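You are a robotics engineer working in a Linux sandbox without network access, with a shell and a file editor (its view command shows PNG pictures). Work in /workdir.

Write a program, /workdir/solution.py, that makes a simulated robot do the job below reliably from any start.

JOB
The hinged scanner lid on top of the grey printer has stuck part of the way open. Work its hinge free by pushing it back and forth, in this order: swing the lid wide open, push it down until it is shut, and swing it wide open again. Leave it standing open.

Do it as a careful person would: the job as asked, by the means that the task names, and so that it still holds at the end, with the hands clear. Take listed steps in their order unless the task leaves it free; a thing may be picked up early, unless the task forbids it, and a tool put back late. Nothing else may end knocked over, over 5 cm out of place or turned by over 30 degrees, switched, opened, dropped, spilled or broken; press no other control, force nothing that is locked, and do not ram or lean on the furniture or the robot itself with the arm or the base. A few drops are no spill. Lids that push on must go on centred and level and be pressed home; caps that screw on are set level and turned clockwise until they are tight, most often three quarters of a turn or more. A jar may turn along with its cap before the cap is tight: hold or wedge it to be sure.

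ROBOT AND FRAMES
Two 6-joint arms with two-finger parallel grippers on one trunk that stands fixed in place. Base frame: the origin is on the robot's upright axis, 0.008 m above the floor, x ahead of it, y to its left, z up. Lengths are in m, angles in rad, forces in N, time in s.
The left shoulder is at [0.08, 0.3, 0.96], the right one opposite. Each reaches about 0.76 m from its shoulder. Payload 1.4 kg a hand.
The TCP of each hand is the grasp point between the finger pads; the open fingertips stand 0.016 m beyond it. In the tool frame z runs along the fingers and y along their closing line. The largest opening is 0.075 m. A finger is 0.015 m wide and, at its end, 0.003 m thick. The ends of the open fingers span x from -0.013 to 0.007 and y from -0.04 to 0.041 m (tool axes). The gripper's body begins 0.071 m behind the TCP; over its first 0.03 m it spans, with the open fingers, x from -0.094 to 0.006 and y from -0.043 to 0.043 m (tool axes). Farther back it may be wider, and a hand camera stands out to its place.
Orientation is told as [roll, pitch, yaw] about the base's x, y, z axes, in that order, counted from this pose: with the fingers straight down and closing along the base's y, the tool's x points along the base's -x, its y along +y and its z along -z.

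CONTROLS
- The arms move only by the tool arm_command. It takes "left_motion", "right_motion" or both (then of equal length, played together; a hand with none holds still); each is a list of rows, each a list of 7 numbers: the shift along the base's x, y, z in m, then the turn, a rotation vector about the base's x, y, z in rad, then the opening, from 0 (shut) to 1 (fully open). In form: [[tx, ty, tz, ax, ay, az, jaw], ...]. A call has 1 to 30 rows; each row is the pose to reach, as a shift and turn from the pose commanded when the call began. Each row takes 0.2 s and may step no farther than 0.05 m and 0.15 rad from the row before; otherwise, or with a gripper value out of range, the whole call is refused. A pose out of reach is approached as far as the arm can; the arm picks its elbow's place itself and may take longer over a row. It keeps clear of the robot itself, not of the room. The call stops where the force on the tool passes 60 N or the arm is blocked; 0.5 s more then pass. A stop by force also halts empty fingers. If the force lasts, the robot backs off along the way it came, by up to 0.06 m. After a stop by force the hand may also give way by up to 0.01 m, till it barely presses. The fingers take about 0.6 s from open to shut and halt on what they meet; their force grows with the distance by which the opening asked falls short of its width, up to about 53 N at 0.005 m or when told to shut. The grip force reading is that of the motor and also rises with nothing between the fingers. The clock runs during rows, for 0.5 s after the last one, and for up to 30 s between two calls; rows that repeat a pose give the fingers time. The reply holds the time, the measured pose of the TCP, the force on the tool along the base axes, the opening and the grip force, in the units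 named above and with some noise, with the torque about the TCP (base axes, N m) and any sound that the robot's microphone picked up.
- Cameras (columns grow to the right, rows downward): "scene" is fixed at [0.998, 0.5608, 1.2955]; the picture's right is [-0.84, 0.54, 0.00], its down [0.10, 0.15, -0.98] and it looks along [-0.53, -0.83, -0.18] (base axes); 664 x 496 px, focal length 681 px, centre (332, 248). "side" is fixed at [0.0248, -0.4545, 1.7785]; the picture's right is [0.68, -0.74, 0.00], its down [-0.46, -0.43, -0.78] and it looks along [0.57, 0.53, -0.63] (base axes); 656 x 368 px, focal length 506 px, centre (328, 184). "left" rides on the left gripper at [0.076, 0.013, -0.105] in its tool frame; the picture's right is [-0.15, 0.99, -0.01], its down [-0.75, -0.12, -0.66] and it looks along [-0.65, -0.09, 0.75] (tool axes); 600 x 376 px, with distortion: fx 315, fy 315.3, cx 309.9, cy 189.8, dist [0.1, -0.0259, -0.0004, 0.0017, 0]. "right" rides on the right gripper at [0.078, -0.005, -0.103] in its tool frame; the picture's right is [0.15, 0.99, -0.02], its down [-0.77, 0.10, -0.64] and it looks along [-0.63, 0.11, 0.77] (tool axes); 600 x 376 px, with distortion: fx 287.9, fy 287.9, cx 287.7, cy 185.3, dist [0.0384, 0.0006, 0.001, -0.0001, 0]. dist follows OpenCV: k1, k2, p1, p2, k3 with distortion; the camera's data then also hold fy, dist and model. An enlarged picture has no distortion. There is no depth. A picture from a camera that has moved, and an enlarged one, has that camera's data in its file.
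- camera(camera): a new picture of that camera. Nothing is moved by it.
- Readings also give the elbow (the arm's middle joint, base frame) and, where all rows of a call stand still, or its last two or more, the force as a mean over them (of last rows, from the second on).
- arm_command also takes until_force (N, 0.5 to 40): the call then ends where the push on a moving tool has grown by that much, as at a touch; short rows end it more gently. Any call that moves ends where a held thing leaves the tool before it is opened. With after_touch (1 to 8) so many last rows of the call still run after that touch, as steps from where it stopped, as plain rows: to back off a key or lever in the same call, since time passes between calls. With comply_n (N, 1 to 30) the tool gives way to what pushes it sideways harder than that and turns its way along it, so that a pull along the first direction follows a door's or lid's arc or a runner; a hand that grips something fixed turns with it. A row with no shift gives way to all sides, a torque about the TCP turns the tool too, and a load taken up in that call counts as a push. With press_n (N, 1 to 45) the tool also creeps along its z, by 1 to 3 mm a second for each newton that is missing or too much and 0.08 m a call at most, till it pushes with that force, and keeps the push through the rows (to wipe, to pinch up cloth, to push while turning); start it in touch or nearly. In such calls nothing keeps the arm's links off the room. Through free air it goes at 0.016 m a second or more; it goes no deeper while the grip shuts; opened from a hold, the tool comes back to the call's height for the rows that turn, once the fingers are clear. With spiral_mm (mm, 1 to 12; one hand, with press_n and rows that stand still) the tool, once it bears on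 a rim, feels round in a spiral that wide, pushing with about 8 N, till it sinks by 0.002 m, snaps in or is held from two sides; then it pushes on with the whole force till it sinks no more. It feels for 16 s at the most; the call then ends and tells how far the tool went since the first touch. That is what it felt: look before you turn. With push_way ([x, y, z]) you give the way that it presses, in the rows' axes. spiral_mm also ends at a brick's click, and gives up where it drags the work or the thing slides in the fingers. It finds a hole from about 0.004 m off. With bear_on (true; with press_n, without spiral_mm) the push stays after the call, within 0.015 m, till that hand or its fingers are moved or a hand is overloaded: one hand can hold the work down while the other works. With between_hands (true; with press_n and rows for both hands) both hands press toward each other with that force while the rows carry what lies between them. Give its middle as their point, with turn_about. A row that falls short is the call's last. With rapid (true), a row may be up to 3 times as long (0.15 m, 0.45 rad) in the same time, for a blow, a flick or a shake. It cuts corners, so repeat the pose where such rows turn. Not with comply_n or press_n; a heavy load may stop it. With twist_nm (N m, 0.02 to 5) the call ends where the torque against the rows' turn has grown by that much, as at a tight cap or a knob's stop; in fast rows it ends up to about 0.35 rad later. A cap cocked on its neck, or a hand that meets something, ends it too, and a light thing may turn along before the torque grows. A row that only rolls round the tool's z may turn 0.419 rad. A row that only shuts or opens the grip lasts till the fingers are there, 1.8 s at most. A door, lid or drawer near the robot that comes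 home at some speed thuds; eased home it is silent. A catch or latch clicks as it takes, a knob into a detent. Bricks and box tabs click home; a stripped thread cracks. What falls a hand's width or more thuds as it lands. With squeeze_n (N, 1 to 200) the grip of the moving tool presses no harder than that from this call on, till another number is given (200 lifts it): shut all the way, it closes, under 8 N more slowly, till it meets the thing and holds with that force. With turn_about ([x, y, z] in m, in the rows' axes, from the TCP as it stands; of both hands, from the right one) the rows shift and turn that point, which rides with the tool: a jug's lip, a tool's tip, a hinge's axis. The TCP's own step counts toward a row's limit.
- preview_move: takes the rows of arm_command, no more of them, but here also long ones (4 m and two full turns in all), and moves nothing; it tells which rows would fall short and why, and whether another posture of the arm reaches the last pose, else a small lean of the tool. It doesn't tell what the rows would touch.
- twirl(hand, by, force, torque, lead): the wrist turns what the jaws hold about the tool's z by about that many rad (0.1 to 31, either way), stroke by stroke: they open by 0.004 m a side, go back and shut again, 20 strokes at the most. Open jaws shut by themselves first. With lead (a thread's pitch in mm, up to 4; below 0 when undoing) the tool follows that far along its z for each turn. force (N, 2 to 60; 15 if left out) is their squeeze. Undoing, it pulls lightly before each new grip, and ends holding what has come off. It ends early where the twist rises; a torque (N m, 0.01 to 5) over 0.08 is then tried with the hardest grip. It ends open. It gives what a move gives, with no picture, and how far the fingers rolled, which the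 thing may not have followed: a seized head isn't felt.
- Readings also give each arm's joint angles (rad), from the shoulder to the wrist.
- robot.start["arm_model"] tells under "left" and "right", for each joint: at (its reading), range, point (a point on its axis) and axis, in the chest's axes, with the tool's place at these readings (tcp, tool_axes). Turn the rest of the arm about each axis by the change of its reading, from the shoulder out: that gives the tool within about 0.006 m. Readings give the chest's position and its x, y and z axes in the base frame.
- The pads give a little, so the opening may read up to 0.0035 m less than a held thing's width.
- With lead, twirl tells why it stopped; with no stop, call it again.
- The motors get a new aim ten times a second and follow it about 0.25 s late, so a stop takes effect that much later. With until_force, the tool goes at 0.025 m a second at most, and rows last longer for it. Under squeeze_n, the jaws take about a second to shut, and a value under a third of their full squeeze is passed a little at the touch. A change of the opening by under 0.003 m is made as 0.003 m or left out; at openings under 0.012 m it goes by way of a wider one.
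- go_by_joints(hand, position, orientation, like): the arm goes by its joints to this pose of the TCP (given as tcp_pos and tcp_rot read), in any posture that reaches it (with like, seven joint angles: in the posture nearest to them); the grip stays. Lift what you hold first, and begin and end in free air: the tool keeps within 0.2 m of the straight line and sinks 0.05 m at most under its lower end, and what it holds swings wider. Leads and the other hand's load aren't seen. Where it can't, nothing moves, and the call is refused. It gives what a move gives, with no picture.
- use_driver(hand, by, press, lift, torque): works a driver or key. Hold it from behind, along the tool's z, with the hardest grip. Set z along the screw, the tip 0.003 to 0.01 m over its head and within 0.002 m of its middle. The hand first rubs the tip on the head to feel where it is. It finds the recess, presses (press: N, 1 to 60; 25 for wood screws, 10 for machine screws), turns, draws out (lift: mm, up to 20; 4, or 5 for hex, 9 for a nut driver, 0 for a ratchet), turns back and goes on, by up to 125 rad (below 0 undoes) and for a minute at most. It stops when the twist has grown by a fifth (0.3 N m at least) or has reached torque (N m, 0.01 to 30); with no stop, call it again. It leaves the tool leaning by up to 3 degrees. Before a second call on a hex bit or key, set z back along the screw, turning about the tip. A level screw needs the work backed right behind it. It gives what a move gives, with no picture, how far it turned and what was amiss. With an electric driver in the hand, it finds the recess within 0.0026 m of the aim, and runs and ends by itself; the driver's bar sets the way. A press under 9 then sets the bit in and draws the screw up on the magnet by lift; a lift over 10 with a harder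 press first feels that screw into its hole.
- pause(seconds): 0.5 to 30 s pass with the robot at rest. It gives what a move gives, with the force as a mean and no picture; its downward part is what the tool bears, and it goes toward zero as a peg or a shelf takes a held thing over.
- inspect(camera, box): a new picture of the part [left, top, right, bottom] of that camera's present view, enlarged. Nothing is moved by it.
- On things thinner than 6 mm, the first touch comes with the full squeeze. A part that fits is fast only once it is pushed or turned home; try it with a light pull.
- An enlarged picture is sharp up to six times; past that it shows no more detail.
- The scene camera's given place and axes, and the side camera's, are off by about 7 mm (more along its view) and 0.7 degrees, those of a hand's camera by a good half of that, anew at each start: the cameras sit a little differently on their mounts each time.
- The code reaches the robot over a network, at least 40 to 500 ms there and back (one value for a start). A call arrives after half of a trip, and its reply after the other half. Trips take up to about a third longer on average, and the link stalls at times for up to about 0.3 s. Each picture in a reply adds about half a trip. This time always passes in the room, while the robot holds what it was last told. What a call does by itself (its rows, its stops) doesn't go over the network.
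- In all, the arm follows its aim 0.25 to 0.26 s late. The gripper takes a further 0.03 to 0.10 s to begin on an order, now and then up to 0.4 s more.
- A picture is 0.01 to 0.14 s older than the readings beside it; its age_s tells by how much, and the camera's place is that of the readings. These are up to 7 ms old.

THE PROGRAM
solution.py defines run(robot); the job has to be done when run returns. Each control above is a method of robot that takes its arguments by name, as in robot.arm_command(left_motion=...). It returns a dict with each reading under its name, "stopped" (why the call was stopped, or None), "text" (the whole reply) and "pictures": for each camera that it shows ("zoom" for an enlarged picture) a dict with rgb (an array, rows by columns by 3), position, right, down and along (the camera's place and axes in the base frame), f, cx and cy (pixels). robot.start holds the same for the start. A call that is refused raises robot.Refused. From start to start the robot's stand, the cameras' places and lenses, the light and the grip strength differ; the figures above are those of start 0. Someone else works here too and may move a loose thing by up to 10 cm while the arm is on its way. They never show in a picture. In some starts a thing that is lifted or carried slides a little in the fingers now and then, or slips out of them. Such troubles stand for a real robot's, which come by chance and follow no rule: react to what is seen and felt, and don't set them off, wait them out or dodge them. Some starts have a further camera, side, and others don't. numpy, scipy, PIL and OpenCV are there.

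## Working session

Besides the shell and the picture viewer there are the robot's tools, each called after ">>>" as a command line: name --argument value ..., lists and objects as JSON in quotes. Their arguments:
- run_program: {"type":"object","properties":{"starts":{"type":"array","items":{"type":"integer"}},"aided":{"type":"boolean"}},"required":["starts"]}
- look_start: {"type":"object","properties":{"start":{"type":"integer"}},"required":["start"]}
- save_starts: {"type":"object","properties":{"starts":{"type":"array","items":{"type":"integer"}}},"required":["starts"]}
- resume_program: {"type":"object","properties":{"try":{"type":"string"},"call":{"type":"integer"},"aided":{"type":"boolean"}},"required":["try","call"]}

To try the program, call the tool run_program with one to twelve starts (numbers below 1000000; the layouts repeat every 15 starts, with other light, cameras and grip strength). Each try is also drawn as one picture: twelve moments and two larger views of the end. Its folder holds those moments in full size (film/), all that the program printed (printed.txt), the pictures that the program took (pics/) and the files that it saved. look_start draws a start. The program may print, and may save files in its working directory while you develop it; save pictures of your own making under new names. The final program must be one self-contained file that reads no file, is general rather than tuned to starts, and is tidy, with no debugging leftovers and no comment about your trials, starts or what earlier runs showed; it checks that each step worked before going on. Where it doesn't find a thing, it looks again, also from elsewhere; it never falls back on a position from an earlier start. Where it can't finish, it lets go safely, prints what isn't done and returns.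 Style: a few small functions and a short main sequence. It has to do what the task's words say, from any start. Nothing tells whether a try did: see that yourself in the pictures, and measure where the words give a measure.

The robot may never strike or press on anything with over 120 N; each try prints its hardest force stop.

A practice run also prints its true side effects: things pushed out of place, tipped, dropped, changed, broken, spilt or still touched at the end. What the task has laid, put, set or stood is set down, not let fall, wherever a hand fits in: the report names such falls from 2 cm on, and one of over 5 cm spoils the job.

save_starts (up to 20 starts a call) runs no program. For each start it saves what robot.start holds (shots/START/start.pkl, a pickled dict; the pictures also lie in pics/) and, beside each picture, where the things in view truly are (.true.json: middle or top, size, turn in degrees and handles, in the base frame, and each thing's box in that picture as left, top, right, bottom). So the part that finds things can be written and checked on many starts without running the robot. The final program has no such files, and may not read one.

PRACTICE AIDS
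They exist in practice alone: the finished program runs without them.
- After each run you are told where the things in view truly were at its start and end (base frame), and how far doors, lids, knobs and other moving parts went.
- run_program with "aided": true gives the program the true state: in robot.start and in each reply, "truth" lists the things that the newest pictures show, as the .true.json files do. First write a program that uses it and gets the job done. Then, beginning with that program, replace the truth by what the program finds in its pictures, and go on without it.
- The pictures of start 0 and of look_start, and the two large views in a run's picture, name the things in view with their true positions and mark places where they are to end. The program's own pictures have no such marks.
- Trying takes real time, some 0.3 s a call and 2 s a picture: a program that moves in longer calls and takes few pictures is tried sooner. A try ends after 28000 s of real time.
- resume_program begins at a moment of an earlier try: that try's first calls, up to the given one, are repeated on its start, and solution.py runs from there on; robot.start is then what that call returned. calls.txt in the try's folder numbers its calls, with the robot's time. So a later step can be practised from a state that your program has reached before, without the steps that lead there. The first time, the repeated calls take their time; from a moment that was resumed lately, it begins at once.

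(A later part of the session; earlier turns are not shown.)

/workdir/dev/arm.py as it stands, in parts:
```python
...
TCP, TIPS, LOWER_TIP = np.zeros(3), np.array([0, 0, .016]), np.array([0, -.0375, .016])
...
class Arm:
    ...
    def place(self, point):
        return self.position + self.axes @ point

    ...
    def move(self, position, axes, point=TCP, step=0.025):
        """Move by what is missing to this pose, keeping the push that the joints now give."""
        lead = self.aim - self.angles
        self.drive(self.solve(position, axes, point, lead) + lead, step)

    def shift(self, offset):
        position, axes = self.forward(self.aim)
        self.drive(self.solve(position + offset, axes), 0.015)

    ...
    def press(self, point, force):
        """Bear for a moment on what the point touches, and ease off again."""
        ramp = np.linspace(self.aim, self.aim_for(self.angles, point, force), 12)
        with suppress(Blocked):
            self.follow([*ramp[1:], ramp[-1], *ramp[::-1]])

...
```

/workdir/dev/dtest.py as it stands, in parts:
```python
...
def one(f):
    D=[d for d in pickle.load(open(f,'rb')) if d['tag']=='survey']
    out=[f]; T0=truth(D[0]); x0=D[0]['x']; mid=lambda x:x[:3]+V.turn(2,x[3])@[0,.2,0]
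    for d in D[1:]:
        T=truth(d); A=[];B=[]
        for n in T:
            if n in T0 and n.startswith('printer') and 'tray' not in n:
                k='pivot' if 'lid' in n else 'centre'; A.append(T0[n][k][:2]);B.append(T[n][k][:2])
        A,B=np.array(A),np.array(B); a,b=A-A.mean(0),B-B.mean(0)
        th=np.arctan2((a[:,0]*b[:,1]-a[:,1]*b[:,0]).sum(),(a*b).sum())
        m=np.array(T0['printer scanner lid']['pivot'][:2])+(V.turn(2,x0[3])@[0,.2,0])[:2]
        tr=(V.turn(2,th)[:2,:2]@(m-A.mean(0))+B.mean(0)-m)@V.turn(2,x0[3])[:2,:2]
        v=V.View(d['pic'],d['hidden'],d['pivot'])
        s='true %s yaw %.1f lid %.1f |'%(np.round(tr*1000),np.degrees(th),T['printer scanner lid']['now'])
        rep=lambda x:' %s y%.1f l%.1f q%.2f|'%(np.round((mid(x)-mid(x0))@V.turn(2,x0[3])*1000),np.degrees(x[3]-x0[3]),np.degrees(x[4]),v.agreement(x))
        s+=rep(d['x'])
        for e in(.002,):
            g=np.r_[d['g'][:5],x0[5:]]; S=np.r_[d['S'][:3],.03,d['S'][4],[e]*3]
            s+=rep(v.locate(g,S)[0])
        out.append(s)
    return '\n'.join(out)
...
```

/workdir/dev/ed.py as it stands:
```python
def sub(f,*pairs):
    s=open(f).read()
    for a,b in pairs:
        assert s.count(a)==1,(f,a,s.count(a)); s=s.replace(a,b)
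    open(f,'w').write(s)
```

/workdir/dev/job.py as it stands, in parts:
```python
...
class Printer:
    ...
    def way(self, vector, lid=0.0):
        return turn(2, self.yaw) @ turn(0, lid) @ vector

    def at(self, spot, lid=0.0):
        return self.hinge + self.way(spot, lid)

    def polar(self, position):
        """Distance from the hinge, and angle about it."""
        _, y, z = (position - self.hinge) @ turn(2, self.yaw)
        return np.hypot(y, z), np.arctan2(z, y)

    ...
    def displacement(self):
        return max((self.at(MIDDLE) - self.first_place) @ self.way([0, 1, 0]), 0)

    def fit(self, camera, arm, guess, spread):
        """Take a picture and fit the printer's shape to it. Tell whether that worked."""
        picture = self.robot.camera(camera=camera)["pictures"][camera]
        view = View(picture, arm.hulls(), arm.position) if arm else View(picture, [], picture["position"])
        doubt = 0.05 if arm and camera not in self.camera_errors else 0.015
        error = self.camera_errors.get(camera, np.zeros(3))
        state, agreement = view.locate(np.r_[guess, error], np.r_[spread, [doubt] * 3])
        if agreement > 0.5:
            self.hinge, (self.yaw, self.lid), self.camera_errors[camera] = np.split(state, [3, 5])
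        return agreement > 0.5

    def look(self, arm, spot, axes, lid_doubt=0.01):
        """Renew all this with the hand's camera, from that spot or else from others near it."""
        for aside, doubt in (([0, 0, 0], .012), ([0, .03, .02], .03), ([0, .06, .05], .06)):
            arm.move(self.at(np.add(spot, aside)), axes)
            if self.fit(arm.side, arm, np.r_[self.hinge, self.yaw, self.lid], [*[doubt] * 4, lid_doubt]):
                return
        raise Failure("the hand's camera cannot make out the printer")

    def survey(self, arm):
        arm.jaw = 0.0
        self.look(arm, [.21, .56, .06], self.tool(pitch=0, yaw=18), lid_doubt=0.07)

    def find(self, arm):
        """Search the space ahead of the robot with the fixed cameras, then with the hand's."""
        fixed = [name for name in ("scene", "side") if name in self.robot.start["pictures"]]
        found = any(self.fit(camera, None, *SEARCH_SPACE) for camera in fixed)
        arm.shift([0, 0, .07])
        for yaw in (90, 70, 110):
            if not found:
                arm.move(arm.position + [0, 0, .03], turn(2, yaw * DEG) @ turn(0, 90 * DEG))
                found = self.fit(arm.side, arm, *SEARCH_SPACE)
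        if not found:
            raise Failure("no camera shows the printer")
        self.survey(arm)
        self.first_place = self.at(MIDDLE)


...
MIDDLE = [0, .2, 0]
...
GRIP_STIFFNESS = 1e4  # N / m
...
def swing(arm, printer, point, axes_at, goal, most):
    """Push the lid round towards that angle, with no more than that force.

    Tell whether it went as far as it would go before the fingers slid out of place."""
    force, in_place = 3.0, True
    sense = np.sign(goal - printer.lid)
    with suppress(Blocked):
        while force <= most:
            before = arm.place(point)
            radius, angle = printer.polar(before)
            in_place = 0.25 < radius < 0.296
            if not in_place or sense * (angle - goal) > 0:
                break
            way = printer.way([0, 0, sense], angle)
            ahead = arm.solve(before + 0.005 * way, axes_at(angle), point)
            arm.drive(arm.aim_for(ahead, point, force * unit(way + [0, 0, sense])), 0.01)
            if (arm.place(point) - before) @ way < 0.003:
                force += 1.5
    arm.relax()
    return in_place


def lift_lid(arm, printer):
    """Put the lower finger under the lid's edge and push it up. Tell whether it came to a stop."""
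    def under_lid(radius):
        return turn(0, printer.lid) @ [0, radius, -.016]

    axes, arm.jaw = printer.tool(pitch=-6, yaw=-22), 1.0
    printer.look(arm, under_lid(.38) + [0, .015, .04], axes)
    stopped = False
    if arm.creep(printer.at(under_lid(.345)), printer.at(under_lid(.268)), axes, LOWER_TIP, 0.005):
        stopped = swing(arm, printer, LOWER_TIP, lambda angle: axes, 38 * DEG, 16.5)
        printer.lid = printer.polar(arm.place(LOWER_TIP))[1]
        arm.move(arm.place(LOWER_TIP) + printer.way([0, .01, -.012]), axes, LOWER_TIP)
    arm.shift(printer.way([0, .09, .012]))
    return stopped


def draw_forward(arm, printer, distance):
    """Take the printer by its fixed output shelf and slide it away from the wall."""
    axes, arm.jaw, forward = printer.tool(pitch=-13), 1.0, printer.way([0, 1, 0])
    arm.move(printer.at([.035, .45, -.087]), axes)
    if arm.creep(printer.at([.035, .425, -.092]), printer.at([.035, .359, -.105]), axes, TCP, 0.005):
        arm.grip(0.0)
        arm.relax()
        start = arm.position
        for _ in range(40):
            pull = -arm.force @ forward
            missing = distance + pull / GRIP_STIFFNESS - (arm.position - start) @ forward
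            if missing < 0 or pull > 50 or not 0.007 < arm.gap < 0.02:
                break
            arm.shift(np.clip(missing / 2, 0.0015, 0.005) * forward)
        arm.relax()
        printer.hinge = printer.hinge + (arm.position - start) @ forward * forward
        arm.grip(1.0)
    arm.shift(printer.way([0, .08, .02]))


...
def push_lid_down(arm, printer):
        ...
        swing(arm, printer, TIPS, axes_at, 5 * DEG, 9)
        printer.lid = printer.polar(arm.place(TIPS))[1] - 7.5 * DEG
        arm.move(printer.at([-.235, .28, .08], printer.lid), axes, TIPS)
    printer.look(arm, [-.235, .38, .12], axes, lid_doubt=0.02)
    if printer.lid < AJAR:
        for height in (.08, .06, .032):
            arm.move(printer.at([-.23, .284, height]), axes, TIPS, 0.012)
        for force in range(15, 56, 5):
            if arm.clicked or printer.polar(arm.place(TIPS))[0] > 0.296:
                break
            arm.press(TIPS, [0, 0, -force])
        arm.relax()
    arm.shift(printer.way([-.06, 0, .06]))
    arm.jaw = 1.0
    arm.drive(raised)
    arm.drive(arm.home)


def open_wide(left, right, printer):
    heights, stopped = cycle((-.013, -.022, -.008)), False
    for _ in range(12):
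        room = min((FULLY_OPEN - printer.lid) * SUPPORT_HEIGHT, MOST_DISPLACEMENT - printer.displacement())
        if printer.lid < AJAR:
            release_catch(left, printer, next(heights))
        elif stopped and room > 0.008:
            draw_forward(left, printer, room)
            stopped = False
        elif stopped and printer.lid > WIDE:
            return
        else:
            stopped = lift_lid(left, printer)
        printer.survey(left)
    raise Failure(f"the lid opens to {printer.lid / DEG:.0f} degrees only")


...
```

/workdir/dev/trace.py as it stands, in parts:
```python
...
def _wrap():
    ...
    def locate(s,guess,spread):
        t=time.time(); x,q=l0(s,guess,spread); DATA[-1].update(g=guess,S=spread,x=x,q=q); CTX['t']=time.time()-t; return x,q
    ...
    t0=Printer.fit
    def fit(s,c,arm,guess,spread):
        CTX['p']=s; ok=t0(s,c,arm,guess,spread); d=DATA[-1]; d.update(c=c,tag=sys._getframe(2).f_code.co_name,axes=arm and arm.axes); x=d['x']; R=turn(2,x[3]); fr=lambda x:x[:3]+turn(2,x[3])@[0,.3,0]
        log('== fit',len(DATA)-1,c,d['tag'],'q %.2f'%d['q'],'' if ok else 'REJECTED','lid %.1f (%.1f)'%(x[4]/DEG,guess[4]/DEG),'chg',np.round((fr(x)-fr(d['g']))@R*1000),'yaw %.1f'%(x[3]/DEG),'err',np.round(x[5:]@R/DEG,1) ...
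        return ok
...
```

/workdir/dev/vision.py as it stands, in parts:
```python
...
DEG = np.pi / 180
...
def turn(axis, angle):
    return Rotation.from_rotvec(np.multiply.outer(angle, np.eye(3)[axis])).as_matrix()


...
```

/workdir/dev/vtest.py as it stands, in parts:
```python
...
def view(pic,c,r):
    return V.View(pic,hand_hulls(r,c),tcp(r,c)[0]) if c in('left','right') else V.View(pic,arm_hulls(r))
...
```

```bash
cd /workdir; for r in runs/02[5678]_*; do echo -n "$(basename $r): "; python3 dev/ls2.py $(basename $r) | grep -E "^   swing|BLOCKED" | sed -E 's/.*mv (\[[^]]*\]).* a ([0-9.>-]+) .*lag (.*)/\1 \2 L\3;/; s/!! BLOCKED.*/BLK/' | tr '\n' ' '; echo; done; grep -n "lift_lid" runs/028_start110/log.txt | grep -E "swing|BLOCK" | sed -n '45,75p' | cut -c1-130
```

```text
025_start2: [13.5] 10.6>21.8 L0.231 ; BLK [] 20.0>20.0 L0.000 ; [9.0] 19.8>33.7 L0.204 ; BLK [] 30.3>30.3 L0.000 ; [4.5] 41.4>8.3 L0.054 ; [10.5] 7.1>19.4 L0.205 ; BLK [] 17.7>17.7 L0.000 ; [9.0] 14.3>27.2 L0.117 ; BLK [] 26.4>26.4 L0.000 ; [9.0] 26.2>35.1 L0.199 ; BLK [] 33.8>33.8 L0.000 ; 
025_start8: [13.5] 13.8>23.1 L0.235 ; BLK [] 21.5>21.5 L0.000 ; [9.0] 20.7>33.9 L0.187 ; BLK [] 30.9>30.9 L0.000 ; [4.5] 41.0>9.8 L0.054 ; [12.0] 8.4>34.3 L0.206 ; BLK [] 30.3>30.3 L0.000 ; 
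026_start1: [13.5] 11.3>22.8 L0.235 ; [13.5] 20.3>36.1 L0.219 ; [6.0] 42.5>9.4 L0.059 ; [15.0] 7.5>36.2 L0.222 ; 
026_start2: [13.5] 10.5>21.4 L0.230 ; BLK [] 18.6>18.6 L0.007 ; [13.5] 19.5>33.6 L0.218 ; BLK [] 31.5>31.5 L0.004 ; [4.5] 41.6>8.1 L0.052 ; [13.5] 6.8>33.1 L0.222 ; BLK [] 31.1>31.1 L0.003 ; 
027_start100: [12.0] 10.7>23.5 L0.223 ; [12.0] 21.0>34.4 L0.217 ; [4.5] 40.4>8.3 L0.053 ; [13.5] 8.4>34.8 L0.214 ; 
027_start101: [12.0] 11.4>22.6 L0.238 ; [12.0] 20.0>35.4 L0.229 ; [4.5] 43.0>6.2 L0.049 CLICK; [13.5] 7.5>11.3 L0.178 ; BLK [] 9.7>9.7 L0.002 ; [13.5] 11.1>35.5 L0.225 ; 
027_start102: [13.5] 11.4>21.7 L0.231 ; [13.5] 19.3>34.4 L0.220 ; [4.5] 43.0>8.4 L0.051 ; [13.5] 7.6>34.6 L0.220 ; 
027_start103: [13.5] 10.6>22.9 L0.222 ; [12.0, 13.5] 21.0>35.9 L0.214 ; [4.5] 42.9>6.7 L0.053 CLICK; [15.0] 7.8>34.9 L0.215 ; 
027_start104: [12.0] 12.0>23.4 L0.218 ; [12.0, 13.5] 20.6>36.3 L0.208 ; [4.5] 43.0>8.3 L0.056 ; [13.5] 7.9>36.5 L0.208 ; 
027_start105: [13.5] 11.2>22.7 L0.227 ; [12.0] 20.2>34.0 L0.197 ; [] 32.3>34.0 L0.222 ; [6.0] 41.8>10.6 L0.054 ; [13.5] 10.8>34.1 L0.218 ; 
027_start108: [13.5] 9.4>22.2 L0.236 ; [13.5] 20.4>34.6 L0.224 ; [4.5] 42.5>10.1 L0.054 ; [13.5] 7.4>33.8 L0.226 ; 
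027_start109: [12.0] 11.9>23.1 L0.233 ; [12.0] 21.0>36.6 L0.219 ; [4.5] 43.7>8.4 L0.054 ; [13.5] 7.7>36.7 L0.221 ; 
027_start110: [12.0] 12.8>22.8 L0.220 ; BLK [] 19.7>19.7 L0.008 ; [12.0] 20.5>33.3 L0.169 ; [10.5] 32.9>36.2 L0.206 ; BLK [] 33.9>33.9 L0.009 ; [4.5] 43.1>6.7 L0.047 ; [15.0] 7.3>34.6 L0.194 ; [] 33.3>35.0 L0.210 ; BLK [] 31.8>31.8 L0.011 ; 
027_start111: [15.0] 10.6>22.8 L0.211 ; [13.5] 20.7>35.9 L0.198 ; [4.5] 43.4>7.2 L0.058 ; [15.0] 7.9>33.4 L0.199 ; 
028_start1: [13.5] 11.1>22.2 L0.217 ; [13.5] 20.1>34.4 L0.204 ; [6.0] 41.4>9.1 L0.059 ; [15.0] 7.1>34.4 L0.204 ; [12.0] 10.7>23.5 L0.224 ; [12.0] 20.9>35.4 L0.216 ; [4.5] 41.4>8.4 L0.053 ; [13.5] 8.0>35.7 L0.214 ; [13.5] 9.4>22.3 L0.235 ; [13.5] 20.3>33.9 L0.224 ; [4.5] 42.0>10.3 L0.056 ; [13.5] 7.8>33.4 L0.226 ; [12.0] 12.6>22.7 L0.222 ; BLK [] 19.0>19.0 L0.014 ; [12.0] 20.3>32.9 L0.165 ; [] 31.8>36.2 L0.229 ; [4.5] 43.3>6.9 L0.047 ; [] 7.6>9.5 L0.189 ; BLK [] 8.5>8.5 L0.000 ; [13.5] 8.7>34.6 L0.186 ; [] 34.4>34.5 L0.190 ; BLK [] 32.5>32.5 L0.003 ; [13.5] 10.6>23.0 L0.209 ; [13.5] 20.6>35.5 L0.200 ; [4.5] 42.8>7.4 L0.058 ; [15.0] 8.6>34.7 L0.201 ; 
028_start100: [12.0] 10.7>23.5 L0.224 ; [12.0] 20.9>35.4 L0.216 ; [4.5] 41.4>8.4 L0.053 ; [13.5] 8.0>35.7 L0.214 ; 
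028_start108: [13.5] 9.4>22.3 L0.235 ; [13.5] 20.3>33.9 L0.224 ; [4.5] 42.0>10.3 L0.056 ; [13.5] 7.8>33.4 L0.226 ; 
028_start110: [12.0] 12.6>22.7 L0.222 ; BLK [] 19.0>19.0 L0.014 ; [12.0] 20.3>32.9 L0.165 ; [] 31.8>36.2 L0.229 ; [4.5] 43.3>6.9 L0.047 ; [] 7.6>9.5 L0.189 ; BLK [] 8.5>8.5 L0.000 ; [13.5] 8.7>34.6 L0.186 ; [] 34.4>34.5 L0.190 ; BLK [] 32.5>32.5 L0.003 ; 
028_start111: [13.5] 10.6>23.0 L0.209 ; [13.5] 20.6>35.5 L0.200 ; [4.5] 42.8>7.4 L0.058 ; [15.0] 8.6>34.7 L0.201 ; 
258:. lift_lid/swing:3.0 [0.003 0.264 0.035] r 0.266 a 7.6 [-1. 3. -5.] lag 0.047 gap 0.075
259:. lift_lid/swing:4.5 [0.003 0.264 0.037] r 0.266 a 8.0 [-1. 1. -6.] lag 0.066 gap 0.075
260:. lift_lid/swing:6.0 [0.003 0.264 0.038] r 0.266 a 8.1 [-1. 3. -7.] lag 0.088 gap 0.075
261:. lift_lid/swing:7.5 [0.003 0.263 0.039] r 0.266 a 8.3 [-1. 5. -8.] lag 0.108 gap 0.075
262:. lift_lid/swing:9.0 [0.003 0.263 0.039] r 0.266 a 8.5 [ -2. 6. -10.] lag 0.129 gap 0.075
263:. lift_lid/swing:10.5 [0.003 0.263 0.04 ] r 0.266 a 8.6 [ -5. 13. -12.] lag 0.151 gap 0.075
264:. lift_lid/swing:12.0 [0.003 0.263 0.04 ] r 0.266 a 8.7 [ -1. 3. -11.] lag 0.171 gap 0.075
265:. lift_lid/swing:13.5 [0.002 0.262 0.044] r 0.266 a 9.5 [ 0. 2. -14.] lag 0.189 gap 0.075
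267:. lift_lid/swing:13.5 [0.002 0.265 0.039] r 0.268 a 8.5 [ 1. 0. -1.] lag 0.000 gap 0.075
268:. lift_lid/swing:13.5/relax [0.002 0.265 0.039] r 0.268 a 8.5 [ 0. 1. -0.] lag 0.000 gap 0.075
293:. lift_lid/swing:3.0 [0.002 0.264 0.04 ] r 0.267 a 8.7 [ 1. -2. -3.] lag 0.033 gap 0.075
294:. lift_lid/swing:3.0 [0.002 0.263 0.041] r 0.267 a 8.8 [-1. 3. -4.] lag 0.046 gap 0.075
295:. lift_lid/swing:4.5 [0.002 0.263 0.042] r 0.267 a 9.0 [-2. 5. -6.] lag 0.067 gap 0.075
296:. lift_lid/swing:6.0 [0.003 0.263 0.044] r 0.267 a 9.5 [-2. 5. -8.] lag 0.086 gap 0.075
297:. lift_lid/swing:7.5 [0.003 0.263 0.045] r 0.267 a 9.7 [ 0. 4. -8.] lag 0.108 gap 0.075
298:. lift_lid/swing:9.0 [0.003 0.263 0.046] r 0.267 a 9.9 [ -1. 5. -10.] lag 0.130 gap 0.075
299:. lift_lid/swing:10.5 [0.003 0.263 0.047] r 0.267 a 10.1 [ -1. 7. -11.] lag 0.150 gap 0.075
300:. lift_lid/swing:12.0 [0.003 0.263 0.047] r 0.267 a 10.2 [ -1. 3. -12.] lag 0.171 gap 0.075
301:. lift_lid/swing:13.5 [0.002 0.261 0.054] r 0.267 a 11.7 [ 0. 6. -13.] lag 0.186 gap 0.075
302:. lift_lid/swing:13.5 [0.003 0.259 0.068] r 0.268 a 14.7 [ -1. 4. -13.] lag 0.181 gap 0.075
303:. lift_lid/swing:13.5 [0.003 0.255 0.081] r 0.268 a 17.7 [ -2. 3. -14.] lag 0.182 gap 0.075
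304:. lift_lid/swing:13.5 [0.003 0.252 0.1 ] r 0.271 a 21.7 [ -1. 6. -13.] lag 0.177 gap 0.075
305:. lift_lid/swing:13.5 [0.003 0.25 0.128] r 0.280 a 27.1 [ -1. 8. -13.] lag 0.169 gap 0.075
306:. lift_lid/swing:13.5 [0.002 0.248 0.172] r 0.302 a 34.6 [ -4. 11. -13.] lag 0.151 gap 0.075
307:. lift_lid/swing:13.5/relax [0.002 0.249 0.165] r 0.299 a 33.6 [-1. 4. -1.] lag 0.006 gap 0.075
332:. lift_lid/swing:3.0 [-0. 0.232 0.159] r 0.281 a 34.4 [-1. 7. -1.] lag 0.024 gap 0.075
333:. lift_lid/swing:3.0 [-0.001 0.234 0.154] r 0.280 a 33.4 [ 1. 4. -1.] lag 0.049 gap 0.075
334:. lift_lid/swing:4.5 [-0.001 0.234 0.155] r 0.281 a 33.5 [ 0. 2. -2.] lag 0.064 gap 0.075
335:. lift_lid/swing:6.0 [-0.001 0.234 0.157] r 0.281 a 33.8 [ 2. -2. -1.] lag 0.085 gap 0.075
336:. lift_lid/swing:7.5 [-0.001 0.234 0.157] r 0.282 a 34.0 [ 1. 2. -6.] lag 0.106 gap 0.075
337:. lift_lid/swing:9.0 [-0.001 0.234 0.161] r 0.284 a 34.5 [ 1. -1. -6.] lag 0.124 gap 0.075
```

```bash
cd /workdir/dev; python3 - <<'E'
from ed import sub
sub('job.py',
 ('''    def fit(self, camera, arm, guess, spread):''','''    def fit(self, camera, arm, guess, spread, camera_doubt=0.015):'''),
 ('''        doubt = 0.05 if arm and camera not in self.camera_errors else 0.015
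        error = self.camera_errors.get(camera, np.zeros(3))
        state, agreement = view.locate(np.r_[guess, error], np.r_[spread, [doubt] * 3])
        if agreement > 0.5:
            self.hinge, (self.yaw, self.lid), self.camera_errors[camera] = np.split(state, [3, 5])
        return agreement > 0.5
''','''        if arm and camera not in self.camera_errors:
            camera_doubt = 0.05
        error = self.camera_errors.get(camera, np.zeros(3))
        state, agreement = view.locate(np.r_[guess, error], np.r_[spread, [camera_doubt] * 3])
        if agreement < 0.5:
            return False
        self.hinge, (self.yaw, self.lid), error = np.split(state, [3, 5])
        self.camera_errors.setdefault(camera, error)
        return True
'''),
 ('''axes, lid_doubt=0.01):''','''axes, yaw_doubt=0.012, lid_doubt=0.01, camera_doubt=0.015):'''),
 ('''        for aside, doubt in (([0, 0, 0], .012), ([0, .03, .02], .03), ([0, .06, .05], .06)):
            arm.move(self.at(np.add(spot, aside)), axes)
            if self.fit(arm.side, arm, np.r_[self.hinge, self.yaw, self.lid], [*[doubt] * 4, lid_doubt]):
''','''        for aside, wider in (([0, 0, 0], 1), ([0, .03, .02], 2.5), ([0, .06, .05], 5)):
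            arm.move(self.at(np.add(spot, aside)), axes)
            spread = [*[wider * 0.012] * 3, wider * yaw_doubt, lid_doubt]
            if self.fit(arm.side, arm, np.r_[self.hinge, self.yaw, self.lid], spread, camera_doubt):
'''),
 ('''    def survey(self, arm):
''','''    def survey(self, arm):
        """Look at the whole printer, always in one posture, so that the camera's error stays the same."""
'''),
 ('''yaw=18), lid_doubt=0.07)''','''yaw=18), 0.03, 0.07, camera_doubt=0.002)'''),
 ('''        self.survey(arm)
        self.first_place''','''        self.camera_errors.clear()
        self.survey(arm)
        self.first_place'''),
 ('''        return max((self.at(MIDDLE) - self.first_place) @ self.way([0, 1, 0]), 0)''','''        return np.linalg.norm((self.at(MIDDLE) - self.first_place)[:2])'''),
 ('''            if (arm.place(point) - before) @ way < 0.003:
                force += 1.5
''','''            progress = (arm.place(point) - before) @ way
            if progress < 0.003:
                force += 1.5
            elif progress > 0.012:
                force -= 0.75
'''),
 ('38 * DEG, 16.5)','38 * DEG, 17.5)'),
 ('''            pull = -arm.force @ forward
            missing = distance + pull / GRIP_STIFFNESS - (arm.position - start) @ forward
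''','''            aside, drawn, _ = (arm.position - start) @ turn(2, printer.yaw)
            pull = -arm.force @ forward
            missing = distance + pull / GRIP_STIFFNESS - drawn
'''),
 ('''arm.shift(np.clip(missing / 2, 0.0015, 0.005) * forward)''','''arm.shift(printer.way([-aside / 2, np.clip(missing / 2, 0.0015, 0.005), 0]))'''),
 ('''            if arm.clicked or printer.polar(arm.place(TIPS))[0] > 0.296:
                break
            arm.press(TIPS, [0, 0, -force])
''','''            arm.press(TIPS, [0, 0, -force])
            if arm.clicked or printer.polar(arm.place(TIPS))[0] > 0.296:
                break
'''),
 ('room > 0.008','room > 0.005'))
sub('trace.py',("def fit(s,c,arm,guess,spread):","def fit(s,c,arm,guess,spread,*a):"),("t0(s,c,arm,guess,spread)","t0(s,c,arm,guess,spread,*a)"))
sub('dtest.py',("for e in(.002,):","for e in():"))
E
cd ..; cat dev/vision.py dev/arm.py dev/job.py dev/trace.py > solution.py; python3 -c "import solution"
```

```text
(no output)
```

>>> run_program --starts '[100,105,110,2]' --aided true

```text
start 100: the program ran to its end; ended at 542 s after 293 calls; force stops 0; side effects: none; picture: runs/029_start100/film.png
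truly, at the start (base frame, m): printer scanner lid middle [0.797, -0.041, 1.032], turned to 10.8 degrees (shut 0.0, open 36.0); printer clean button middle [0.458, -0.082, 0.873], slid to -0.0 (shut 0.0, open 0.003); printer copy button middle [0.483, -0.051, 0.873], slid to -0.0 (shut 0.0, open 0.003); printer scan button middle [0.51, -0.015, 0.873], slid to -0.0 (shut 0.0, open 0.003); paper stack middle [0.63, 0.011, 0.754], turned -128.0 degrees; dresser top right drawer middle [0.555, -0.073, 0.599], slid to 0.0 (shut 0.0, open 0.304); printer paper tray middle [0.639, 0.004, 0.742], slid to 0.0 (shut 0.0, open 0.17); shredder mode dial middle [0.483, 0.389, 0.47], turned to 0.0 degrees (shut 0.0, open 120.0)
truly, at the end (base frame, m): printer scanner lid middle [0.792, -0.038, 1.076], turned to 32.8 degrees (shut 0.0, open 36.0); printer clean button middle [0.428, -0.073, 0.873], slid to -0.0 (shut 0.0, open 0.003); printer copy button middle [0.452, -0.04, 0.873], slid to -0.0 (shut 0.0, open 0.003); dresser top right drawer middle [0.555, -0.073, 0.599], slid to 0.0 (shut 0.0, open 0.304); paper stack middle [0.596, 0.028, 0.754], turned -126.0 degrees; printer paper tray middle [0.605, 0.021, 0.742], slid to 0.0015 (shut 0.0, open 0.17)
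truly, parts that move: printer scanner lid turns from 0 (shut) to 36 (open) degrees: 10.8 at the start, -0 to 32.8 on the way, 32.8 at the end; printer clean button slides from 0 (shut) to 3 (open) mm: -0 at the start, -0 to -0 on the way, -0 at the end; printer copy button slides from 0 (shut) to 3 (open) mm: -0 at the start, -0 to -0 on the way, -0 at the end; printer scan button slides from 0 (shut) to 3 (open) mm: -0 at the start, -0 to -0 on the way, -0 at the end; dresser top right drawer slides from 0 (shut) to 304 (open) mm: 0 at the start, 0 to 0 on the way, 0 at the end; printer paper tray slides from 0 (shut) to 170 (open) mm: 0 at the start, 0 to 1.6 on the way, 1.5 at the end; shredder mode dial turns from 0 (shut) to 120 (open) degrees: 0 at the start, 0 to 0 on the way, 0 at the end; dresser top left drawer slides from 0 (shut) to 304 (open) mm: 0 at the start, 0 to 0 on the way, 0 at the end

start 105: the program ran to its end; ended at 507 s after 343 calls; force stops 0; side effects: none; picture: runs/029_start105/film.png
truly, at the start (base frame, m): printer scanner lid middle [0.783, -0.135, 1.017], turned to 12.0 degrees (shut 0.0, open 36.0); printer copy button middle [0.471, -0.089, 0.856], slid to -0.0 (shut 0.0, open 0.003); printer scan button middle [0.504, -0.059, 0.856], slid to -0.0 (shut 0.0, open 0.003); printer power button middle [0.538, -0.029, 0.856], slid to -0.0 (shut 0.0, open 0.003); dresser top right drawer middle [0.539, -0.124, 0.582], slid to 0.0 (shut 0.0, open 0.304); paper stack middle [0.627, -0.054, 0.737], turned -138.0 degrees; printer paper tray middle [0.634, -0.062, 0.725], slid to 0.0 (shut 0.0, open 0.17)
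truly, at the end (base frame, m): printer scanner lid middle [0.773, -0.131, 1.061], turned to 34.4 degrees (shut 0.0, open 36.0); printer clean button middle [0.406, -0.102, 0.856], slid to -0.0 (shut 0.0, open 0.003); printer copy button middle [0.434, -0.074, 0.856], slid to -0.0 (shut 0.0, open 0.003); printer scan button middle [0.466, -0.043, 0.856], slid to -0.0 (shut 0.0, open 0.003); printer power button middle [0.499, -0.011, 0.856], slid to -0.0 (shut 0.0, open 0.003); paper stack middle [0.589, -0.032, 0.737], turned -136.0 degrees; dresser top right drawer middle [0.539, -0.124, 0.582], slid to 0.0 (shut 0.0, open 0.304); printer paper tray middle [0.597, -0.04, 0.725], slid to 0.0 (shut 0.0, open 0.17)
truly, parts that move: printer scanner lid turns from 0 (shut) to 36 (open) degrees: 12 at the start, -0 to 34.4 on the way, 34.4 at the end; printer copy button slides from 0 (shut) to 3 (open) mm: -0 at the start, -0 to -0 on the way, -0 at the end; printer scan button slides from 0 (shut) to 3 (open) mm: -0 at the start, -0 to -0 on the way, -0 at the end; printer power button slides from 0 (shut) to 3 (open) mm: -0 at the start, -0 to -0 on the way, -0 at the end; dresser top right drawer slides from 0 (shut) to 304 (open) mm: 0 at the start, 0 to 0 on the way, 0 at the end; printer paper tray slides from 0 (shut) to 170 (open) mm: 0 at the start, 0 to 0.1 on the way, 0 at the end; dresser top left drawer slides from 0 (shut) to 304 (open) mm: 0 at the start, 0 to 0 on the way, 0 at the end; dresser middle drawer slides from 0 (shut) to 304 (open) mm: 0 at the start, 0 to 0 on the way, 0 at the end

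start 110: the program ran to its end; ended at 639 s after 306 calls; force stops 0; side effects: none; picture: runs/029_start110/film.png
truly, at the start (base frame, m): printer scanner lid middle [0.792, -0.183, 1.032], turned to 13.3 degrees (shut 0.0, open 36.0); printer scan button middle [0.509, -0.118, 0.868], slid to -0.0 (shut 0.0, open 0.003); dresser top right drawer middle [0.546, -0.181, 0.594], slid to 0.0 (shut 0.0, open 0.304); paper stack middle [0.632, -0.108, 0.749], turned -136.0 degrees; printer paper tray middle [0.64, -0.116, 0.737], slid to 0.0 (shut 0.0, open 0.17); shredder mode dial middle [0.536, 0.287, 0.465], turned to 0.0 degrees (shut 0.0, open 120.0)
truly, at the end (base frame, m): printer scanner lid middle [0.782, -0.178, 1.071], turned to 33.1 degrees (shut 0.0, open 36.0); printer clean button middle [0.417, -0.151, 0.868], slid to -0.0 (shut 0.0, open 0.003); printer copy button middle [0.445, -0.123, 0.868], slid to -0.0 (shut 0.0, open 0.003); printer scan button middle [0.478, -0.092, 0.868], slid to -0.0 (shut 0.0, open 0.003); printer power button middle [0.51, -0.06, 0.868], slid to -0.0 (shut 0.0, open 0.003); paper stack middle [0.6, -0.081, 0.749], turned -136.0 degrees; printer paper tray middle [0.608, -0.089, 0.737], slid to 0.0 (shut 0.0, open 0.17); dresser top right drawer middle [0.546, -0.181, 0.594], slid to 0.0 (shut 0.0, open 0.304)
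truly, parts that move: printer scanner lid turns from 0 (shut) to 36 (open) degrees: 13.3 at the start, -0 to 33.8 on the way, 33.1 at the end; printer scan button slides from 0 (shut) to 3 (open) mm: -0 at the start, -0 to -0 on the way, -0 at the end; dresser top right drawer slides from 0 (shut) to 304 (open) mm: 0 at the start, 0 to 0 on the way, 0 at the end; printer paper tray slides from 0 (shut) to 170 (open) mm: 0 at the start, 0 to 0 on the way, 0 at the end; shredder mode dial turns from 0 (shut) to 120 (open) degrees: 0 at the start, 0 to 0 on the way, 0 at the end; printer power button slides from 0 (shut) to 3 (open) mm: -0 at the start, -0 to -0 on the way, -0 at the end; dresser top left drawer slides from 0 (shut) to 304 (open) mm: 0 at the start, 0 to 0 on the way, 0 at the end; dresser middle drawer slides from 0 (shut) to 304 (open) mm: 0 at the start, 0 to 0 on the way, 0 at the end

start 2: the program ran to its end; ended at 558 s after 331 calls; force stops 0; side effects: none; picture: runs/029_start2/film.png
truly, at the start (base frame, m): printer scanner lid middle [0.779, -0.061, 1.029], turned to 12.0 degrees (shut 0.0, open 36.0); printer scan button middle [0.493, -0.024, 0.867], slid to -0.0 (shut 0.0, open 0.003); printer power button middle [0.522, 0.01, 0.867], slid to -0.0 (shut 0.0, open 0.003); dresser top right drawer middle [0.535, -0.084, 0.593], slid to 0.0 (shut 0.0, open 0.304); paper stack middle [0.614, -0.003, 0.749], turned -130.0 degrees; printer paper tray middle [0.622, -0.01, 0.737], slid to 0.0 (shut 0.0, open 0.17); shredder mode dial middle [0.48, 0.381, 0.464], turned to 0.0 degrees (shut 0.0, open 120.0)
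truly, at the end (base frame, m): printer scanner lid middle [0.771, -0.056, 1.074], turned to 34.8 degrees (shut 0.0, open 36.0); printer clean button middle [0.403, -0.073, 0.867], slid to -0.0 (shut 0.0, open 0.003); printer copy button middle [0.428, -0.042, 0.867], slid to -0.0 (shut 0.0, open 0.003); printer scan button middle [0.456, -0.007, 0.867], slid to -0.0 (shut 0.0, open 0.003); printer power button middle [0.484, 0.028, 0.867], slid to -0.0 (shut 0.0, open 0.003); paper stack middle [0.575, 0.02, 0.749], turned -128.0 degrees; dresser top right drawer middle [0.535, -0.084, 0.593], slid to 0.0 (shut 0.0, open 0.304); printer paper tray middle [0.584, 0.013, 0.737], slid to 0.001 (shut 0.0, open 0.17); printer middle [0.691, -0.008, 0.841], turned -128.0 degrees
truly, parts that move: printer scanner lid turns from 0 (shut) to 36 (open) degrees: 12 at the start, -0 to 34.8 on the way, 34.8 at the end; printer scan button slides from 0 (shut) to 3 (open) mm: -0 at the start, -0 to -0 on the way, -0 at the end; printer power button slides from 0 (shut) to 3 (open) mm: -0 at the start, -0 to -0 on the way, -0 at the end; dresser top right drawer slides from 0 (shut) to 304 (open) mm: 0 at the start, 0 to 0 on the way, 0 at the end; printer paper tray slides from 0 (shut) to 170 (open) mm: 0 at the start, 0 to 1.3 on the way, 1 at the end; shredder mode dial turns from 0 (shut) to 120 (open) degrees: 0 at the start, 0 to 0 on the way, 0 at the end; dresser top left drawer slides from 0 (shut) to 304 (open) mm: 0 at the start, 0 to 0 on the way, 0 at the end; dresser middle drawer slides from 0 (shut) to 304 (open) mm: 0 at the start, 0 to 0 on the way, 0 at the end
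```

```bash
cd /workdir; python3 dev/ls3.py 029; (cd dev; python3 dtest.py '029_*'); grep -n draw_forward runs/029_start105/log.txt | grep -v creep | cut -c1-150
```

```text
100 q0.71 [10.7|] BLK lift(12.8 r278) [21.3|0] draw(35) [21.3|37] lift(12.8 r296 SLID) [32.2|40] lift(0 r284) [32.1|41] press(15 r286) [0.0|37] rel(293) [8.1|39] lift(14.2 r290) [32.2|41] 
105 q0.74 [11.9|] BLK lift(12.8 r283) [21.1|1] draw(36) [20.9|37] lift(12.8 r295) [32.5|37] draw(33) [32.4|45] lift(0 r284) [34.0|45] press(25 r287) [0.0|44] rel(301) [8.1|45] lift(14.2 r295) [34.0|45] 
110 q0.71 [13.2|] BLK lift(12.8 r279) [21.1|2] draw(18) [20.8|43] lift(12.8 r298 SLID) [32.8|45] lift(0 r280) [33.0|45] press(15 r285) [0.0|42] rel(309) [7.9|41] lift(14.2 r296 SLID) [32.4|43] BLK lift(0 r281) [32.4|44] 
2 q0.75 [11.9|] lift(13.5 r272) [21.2|2] draw(28) [20.7|41] lift(13.5 r289) [33.5|39] press(25 r286) [0.0|39] rel(301) [8.8|38] lift(15 r284) [33.4|37] draw(25) [33.2|44] lift(0 r277) [34.5|42] 
/workdir/runs/029_start100/data.pkl
true [0. 0.] yaw 0.0 lid 21.4 | [ 1. -1. -0.] y0.2 l21.3 q0.79|
true [-5. 38.] yaw 2.2 lid 21.0 | [-4. 37. -5.] y2.3 l21.3 q0.78|
true [-5. 38.] yaw 2.2 lid 32.7 | [-4. 40. -1.] y2.2 l32.2 q0.84|
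true [-5. 38.] yaw 2.2 lid 32.7 | [-4. 41. -1.] y2.0 l32.1 q0.83|
true [-5. 38.] yaw 2.2 lid -0.0 | [-8. 36. -3.] y2.1 l0.0 q0.84|
true [-5. 38.] yaw 2.2 lid 8.0 | [-5. 39. -3.] y2.2 l8.1 q0.83|
true [-5. 38.] yaw 2.2 lid 32.8 | [-4. 41. -1.] y2.0 l32.2 q0.83|
/workdir/runs/029_start105/data.pkl
true [0. 0.] yaw 0.0 lid 21.4 | [1. 0. 1.] y0.1 l21.1 q0.85|
true [-6. 37.] yaw 1.6 lid 21.0 | [-5. 37. -0.] y1.8 l20.9 q0.85|
true [-6. 37.] yaw 1.6 lid 32.9 | [-4. 38. -0.] y1.8 l32.5 q0.87|
true [-9. 44.] yaw 2.6 lid 32.8 | [-9. 45.  0.] y2.6 l32.4 q0.86|
true [-9. 44.] yaw 2.6 lid 34.4 | [-7. 45.  0.] y2.7 l34.0 q0.79|
true [-9. 44.] yaw 2.6 lid -0.0 | [-8. 43. -1.] y2.8 l0.0 q0.88|
true [-9. 44.] yaw 2.6 lid 8.2 | [-9. 44. -0.] y2.7 l8.1 q0.80|
true [-9. 44.] yaw 2.6 lid 34.4 | [-8. 44. -1.] y2.8 l34.0 q0.82|
/workdir/runs/029_start110/data.pkl
true [0. 0.] yaw 0.0 lid 21.4 | [2. 1. 1.] y0.2 l21.1 q0.79|
true [-5. 42.] yaw 0.3 lid 21.1 | [-4. 44.  0.] y0.4 l20.8 q0.78|
true [-5. 42.] yaw 0.3 lid 33.5 | [-3. 45.  1.] y0.3 l32.8 q0.82|
true [-5. 42.] yaw 0.3 lid 33.8 | [-3. 45.  1.] y0.5 l33.0 q0.82|
true [-5. 42.] yaw 0.3 lid -0.0 | [-2. 43.  0.] y0.7 l0.0 q0.81|
true [-4. 41.] yaw 0.1 lid 8.1 | [-3. 42.  1.] y0.3 l7.9 q0.80|
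true [-4. 41.] yaw 0.1 lid 33.1 | [-3. 44.  1.] y0.1 l32.4 q0.83|
true [-4. 41.] yaw 0.1 lid 33.1 | [-2. 44.  1.] y0.0 l32.4 q0.79|
/workdir/runs/029_start2/data.pkl
true [0. 0.] yaw 0.0 lid 21.4 | [ 2. -1. -1.] y0.1 l21.2 q0.83|
true [-4. 40.] yaw 1.7 lid 21.0 | [-4. 42.  2.] y1.3 l20.7 q0.85|
true [-4. 40.] yaw 1.7 lid 33.8 | [-3. 39.  1.] y1.5 l33.5 q0.81|
true [-4. 40.] yaw 1.7 lid -0.0 | [-5. 39.  3.] y1.6 l0.0 q0.83|
true [-4. 40.] yaw 1.4 lid 9.0 | [-3. 38.  1.] y1.4 l8.8 q0.83|
true [-4. 40.] yaw 1.4 lid 33.7 | [-3. 38.  1.] y1.4 l33.4 q0.82|
true [-6. 45.] yaw 2.1 lid 33.5 | [-6. 44.  2.] y1.7 l33.2 q0.80|
true [-6. 45.] yaw 2.1 lid 34.8 | [-4. 42.  1.] y2.0 l34.5 q0.81|
50:. draw_forward [ 0.039 0.435 -0.079] r 0.442 a -10.2 [-1. -0. 2.] lag 0.008 gap 0.075
66:. draw_forward/grip [ 0.036 0.343 -0.109] r 0.360 a -17.7 [-1. 4. -0.] lag 0.007 gap 0.014
67:. draw_forward/relax [ 0.036 0.344 -0.11 ] r 0.361 a -17.7 [-0. 2. -2.] lag 0.001 gap 0.013
68:. draw_forward/shift [ 0.038 0.345 -0.109] r 0.361 a -17.5 [ 5. -9. -6.] lag 0.004 gap 0.013
69:. draw_forward/shift [ 0.037 0.345 -0.108] r 0.361 a -17.5 [ 10. -21. -11.] lag 0.008 gap 0.013
70:. draw_forward/shift [ 0.035 0.348 -0.109] r 0.365 a -17.3 [ 9. -23. -12.] lag 0.010 gap 0.012
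71:. draw_forward/shift [ 0.034 0.351 -0.108] r 0.367 a -17.2 [ 10. -28. -13.] lag 0.012 gap 0.012
72:. draw_forward/shift [ 0.033 0.353 -0.108] r 0.369 a -17.0 [ 10. -30. -16.] lag 0.015 gap 0.011
73:. draw_forward/shift [ 0.031 0.357 -0.108] r 0.373 a -16.9 [ 8. -30. -16.] lag 0.017 gap 0.011
74:. draw_forward/shift [ 0.03 0.359 -0.109] r 0.375 a -16.8 [ 8. -32. -17.] lag 0.021 gap 0.011
75:. draw_forward/shift [ 0.03 0.361 -0.11 ] r 0.377 a -17.0 [ 6. -32. -17.] lag 0.026 gap 0.011
76:. draw_forward/shift [ 0.028 0.363 -0.108] r 0.379 a -16.6 [ 6. -31. -16.] lag 0.030 gap 0.011
77:. draw_forward/shift [ 0.028 0.367 -0.108] r 0.382 a -16.5 [ 4. -33. -19.] lag 0.034 gap 0.011
78:. draw_forward/shift [ 0.026 0.37 -0.109] r 0.386 a -16.5 [ 3. -34. -17.] lag 0.039 gap 0.011
79:. draw_forward/shift [ 0.026 0.372 -0.111] r 0.388 a -16.6 [ 3. -35. -16.] lag 0.044 gap 0.011
80:. draw_forward/shift [ 0.027 0.376 -0.111] r 0.392 a -16.4 [ 2. -35. -16.] lag 0.047 gap 0.011
81:. draw_forward/shift [ 0.025 0.376 -0.111] r 0.392 a -16.4 [ 2. -36. -17.] lag 0.054 gap 0.011
82:. draw_forward/shift [ 0.028 0.384 -0.109] r 0.399 a -15.9 [ -1. -29. -14.] lag 0.054 gap 0.011
83:. draw_forward/shift [ 0.028 0.384 -0.109] r 0.400 a -15.9 [ -2. -31. -14.] lag 0.058 gap 0.011
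84:. draw_forward/shift [ 0.028 0.385 -0.109] r 0.400 a -15.9 [ -1. -34. -15.] lag 0.062 gap 0.011
85:. draw_forward/shift [ 0.028 0.385 -0.109] r 0.400 a -15.8 [ -2. -34. -16.] lag 0.066 gap 0.011
86:. draw_forward/shift [ 0.029 0.388 -0.109] r 0.403 a -15.7 [ -2. -33. -15.] lag 0.067 gap 0.011
87:. draw_forward/shift [ 0.028 0.388 -0.109] r 0.403 a -15.7 [ -3. -33. -15.] lag 0.070 gap 0.011
88:. draw_forward/shift [ 0.029 0.389 -0.11 ] r 0.404 a -15.7 [ -3. -36. -16.] lag 0.072 gap 0.011
89:. draw_forward/shift [ 0.03 0.39 -0.109] r 0.405 a -15.6 [ -3. -34. -16.] lag 0.074 gap 0.011
90:. draw_forward/shift [ 0.03 0.391 -0.11 ] r 0.406 a -15.8 [ -5. -34. -14.] lag 0.076 gap 0.011
91:. draw_forward/relax [ 0.022 0.388 -0.11 ] r 0.403 a -15.8 [ 2. -6. -6.] lag 0.008 gap 0.011
92:. draw_forward/grip [ 0.028 0.349 -0.111] r 0.366 a -17.7 [ 1. -2. -1.] lag 0.002 gap 0.075
93:. draw_forward/shift [ 0.03 0.428 -0.097] r 0.439 a -12.8 [ 0. -2. -3.] lag 0.007 gap 0.075
94:== draw_forward (np.float64(0.04302178736677659),) -> None
142:. draw_forward [ 0.037 0.437 -0.094] r 0.447 a -12.2 [ 1. -0. 2.] lag 0.002 gap 0.075
159:. draw_forward/grip [ 0.035 0.344 -0.11 ] r 0.361 a -17.7 [-0. 5. -1.] lag 0.008 gap 0.013
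160:. draw_forward/relax [ 0.035 0.343 -0.109] r 0.360 a -17.6 [ 1. -2. -3.] lag 0.001 gap 0.013
161:. draw_forward/shift [ 0.036 0.344 -0.108] r 0.360 a -17.5 [ 3. -6. -6.] lag 0.003 gap 0.013
162:. draw_forward/shift [ 0.038 0.345 -0.108] r 0.361 a -17.4 [ 6. -14. -7.] lag 0.006 gap 0.012
163:. draw_forward/shift [ 0.037 0.345 -0.108] r 0.361 a -17.5 [ 8. -19. -10.] lag 0.009 gap 0.012
164:. draw_forward/shift [ 0.037 0.346 -0.108] r 0.362 a -17.4 [ 9. -22. -11.] lag 0.011 gap 0.012
165:. draw_forward/shift [ 0.034 0.347 -0.107] r 0.363 a -17.2 [ 10. -24. -13.] lag 0.012 gap 0.012
166:. draw_forward/shift [ 0.035 0.348 -0.109] r 0.365 a -17.3 [ 10. -26. -15.] lag 0.013 gap 0.012
167:. draw_forward/shift [ 0.033 0.35 -0.109] r 0.367 a -17.4 [ 11. -27. -15.] lag 0.013 gap 0.012
168:. draw_forward/shift [ 0.033 0.35 -0.11 ] r 0.367 a -17.4 [ 10. -29. -16.] lag 0.015 gap 0.012
169:. draw_forward/shift [ 0.033 0.352 -0.109] r 0.368 a -17.2 [ 9. -29. -16.] lag 0.014 gap 0.012
170:. draw_forward/shift [ 0.033 0.352 -0.109] r 0.368 a -17.2 [ 10. -31. -17.] lag 0.016 gap 0.012
171:. draw_forward/shift [ 0.033 0.352 -0.109] r 0.368 a -17.2 [ 8. -32. -18.] lag 0.017 gap 0.012
172:. draw_forward/shift [ 0.033 0.352 -0.109] r 0.368 a -17.2 [ 8. -33. -17.] lag 0.019 gap 0.012
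173:. draw_forward/shift [ 0.032 0.354 -0.109] r 0.370 a -17.1 [ 8. -31. -18.] lag 0.018 gap 0.012
174:. draw_forward/relax [ 0.032 0.352 -0.108] r 0.369 a -17.0 [ 1. -5. -3.] lag 0.002 gap 0.011
175:. draw_forward/grip [ 0.03 0.345 -0.111] r 0.362 a -17.8 [ 1. -3. -4.] lag 0.003 gap 0.075
176:. draw_forward/shift [ 0.03 0.426 -0.097] r 0.437 a -12.8 [ 1. -3. -2.] lag 0.008 gap 0.075
177:== draw_forward (np.float64(0.0061026408341318394),) -> None
```

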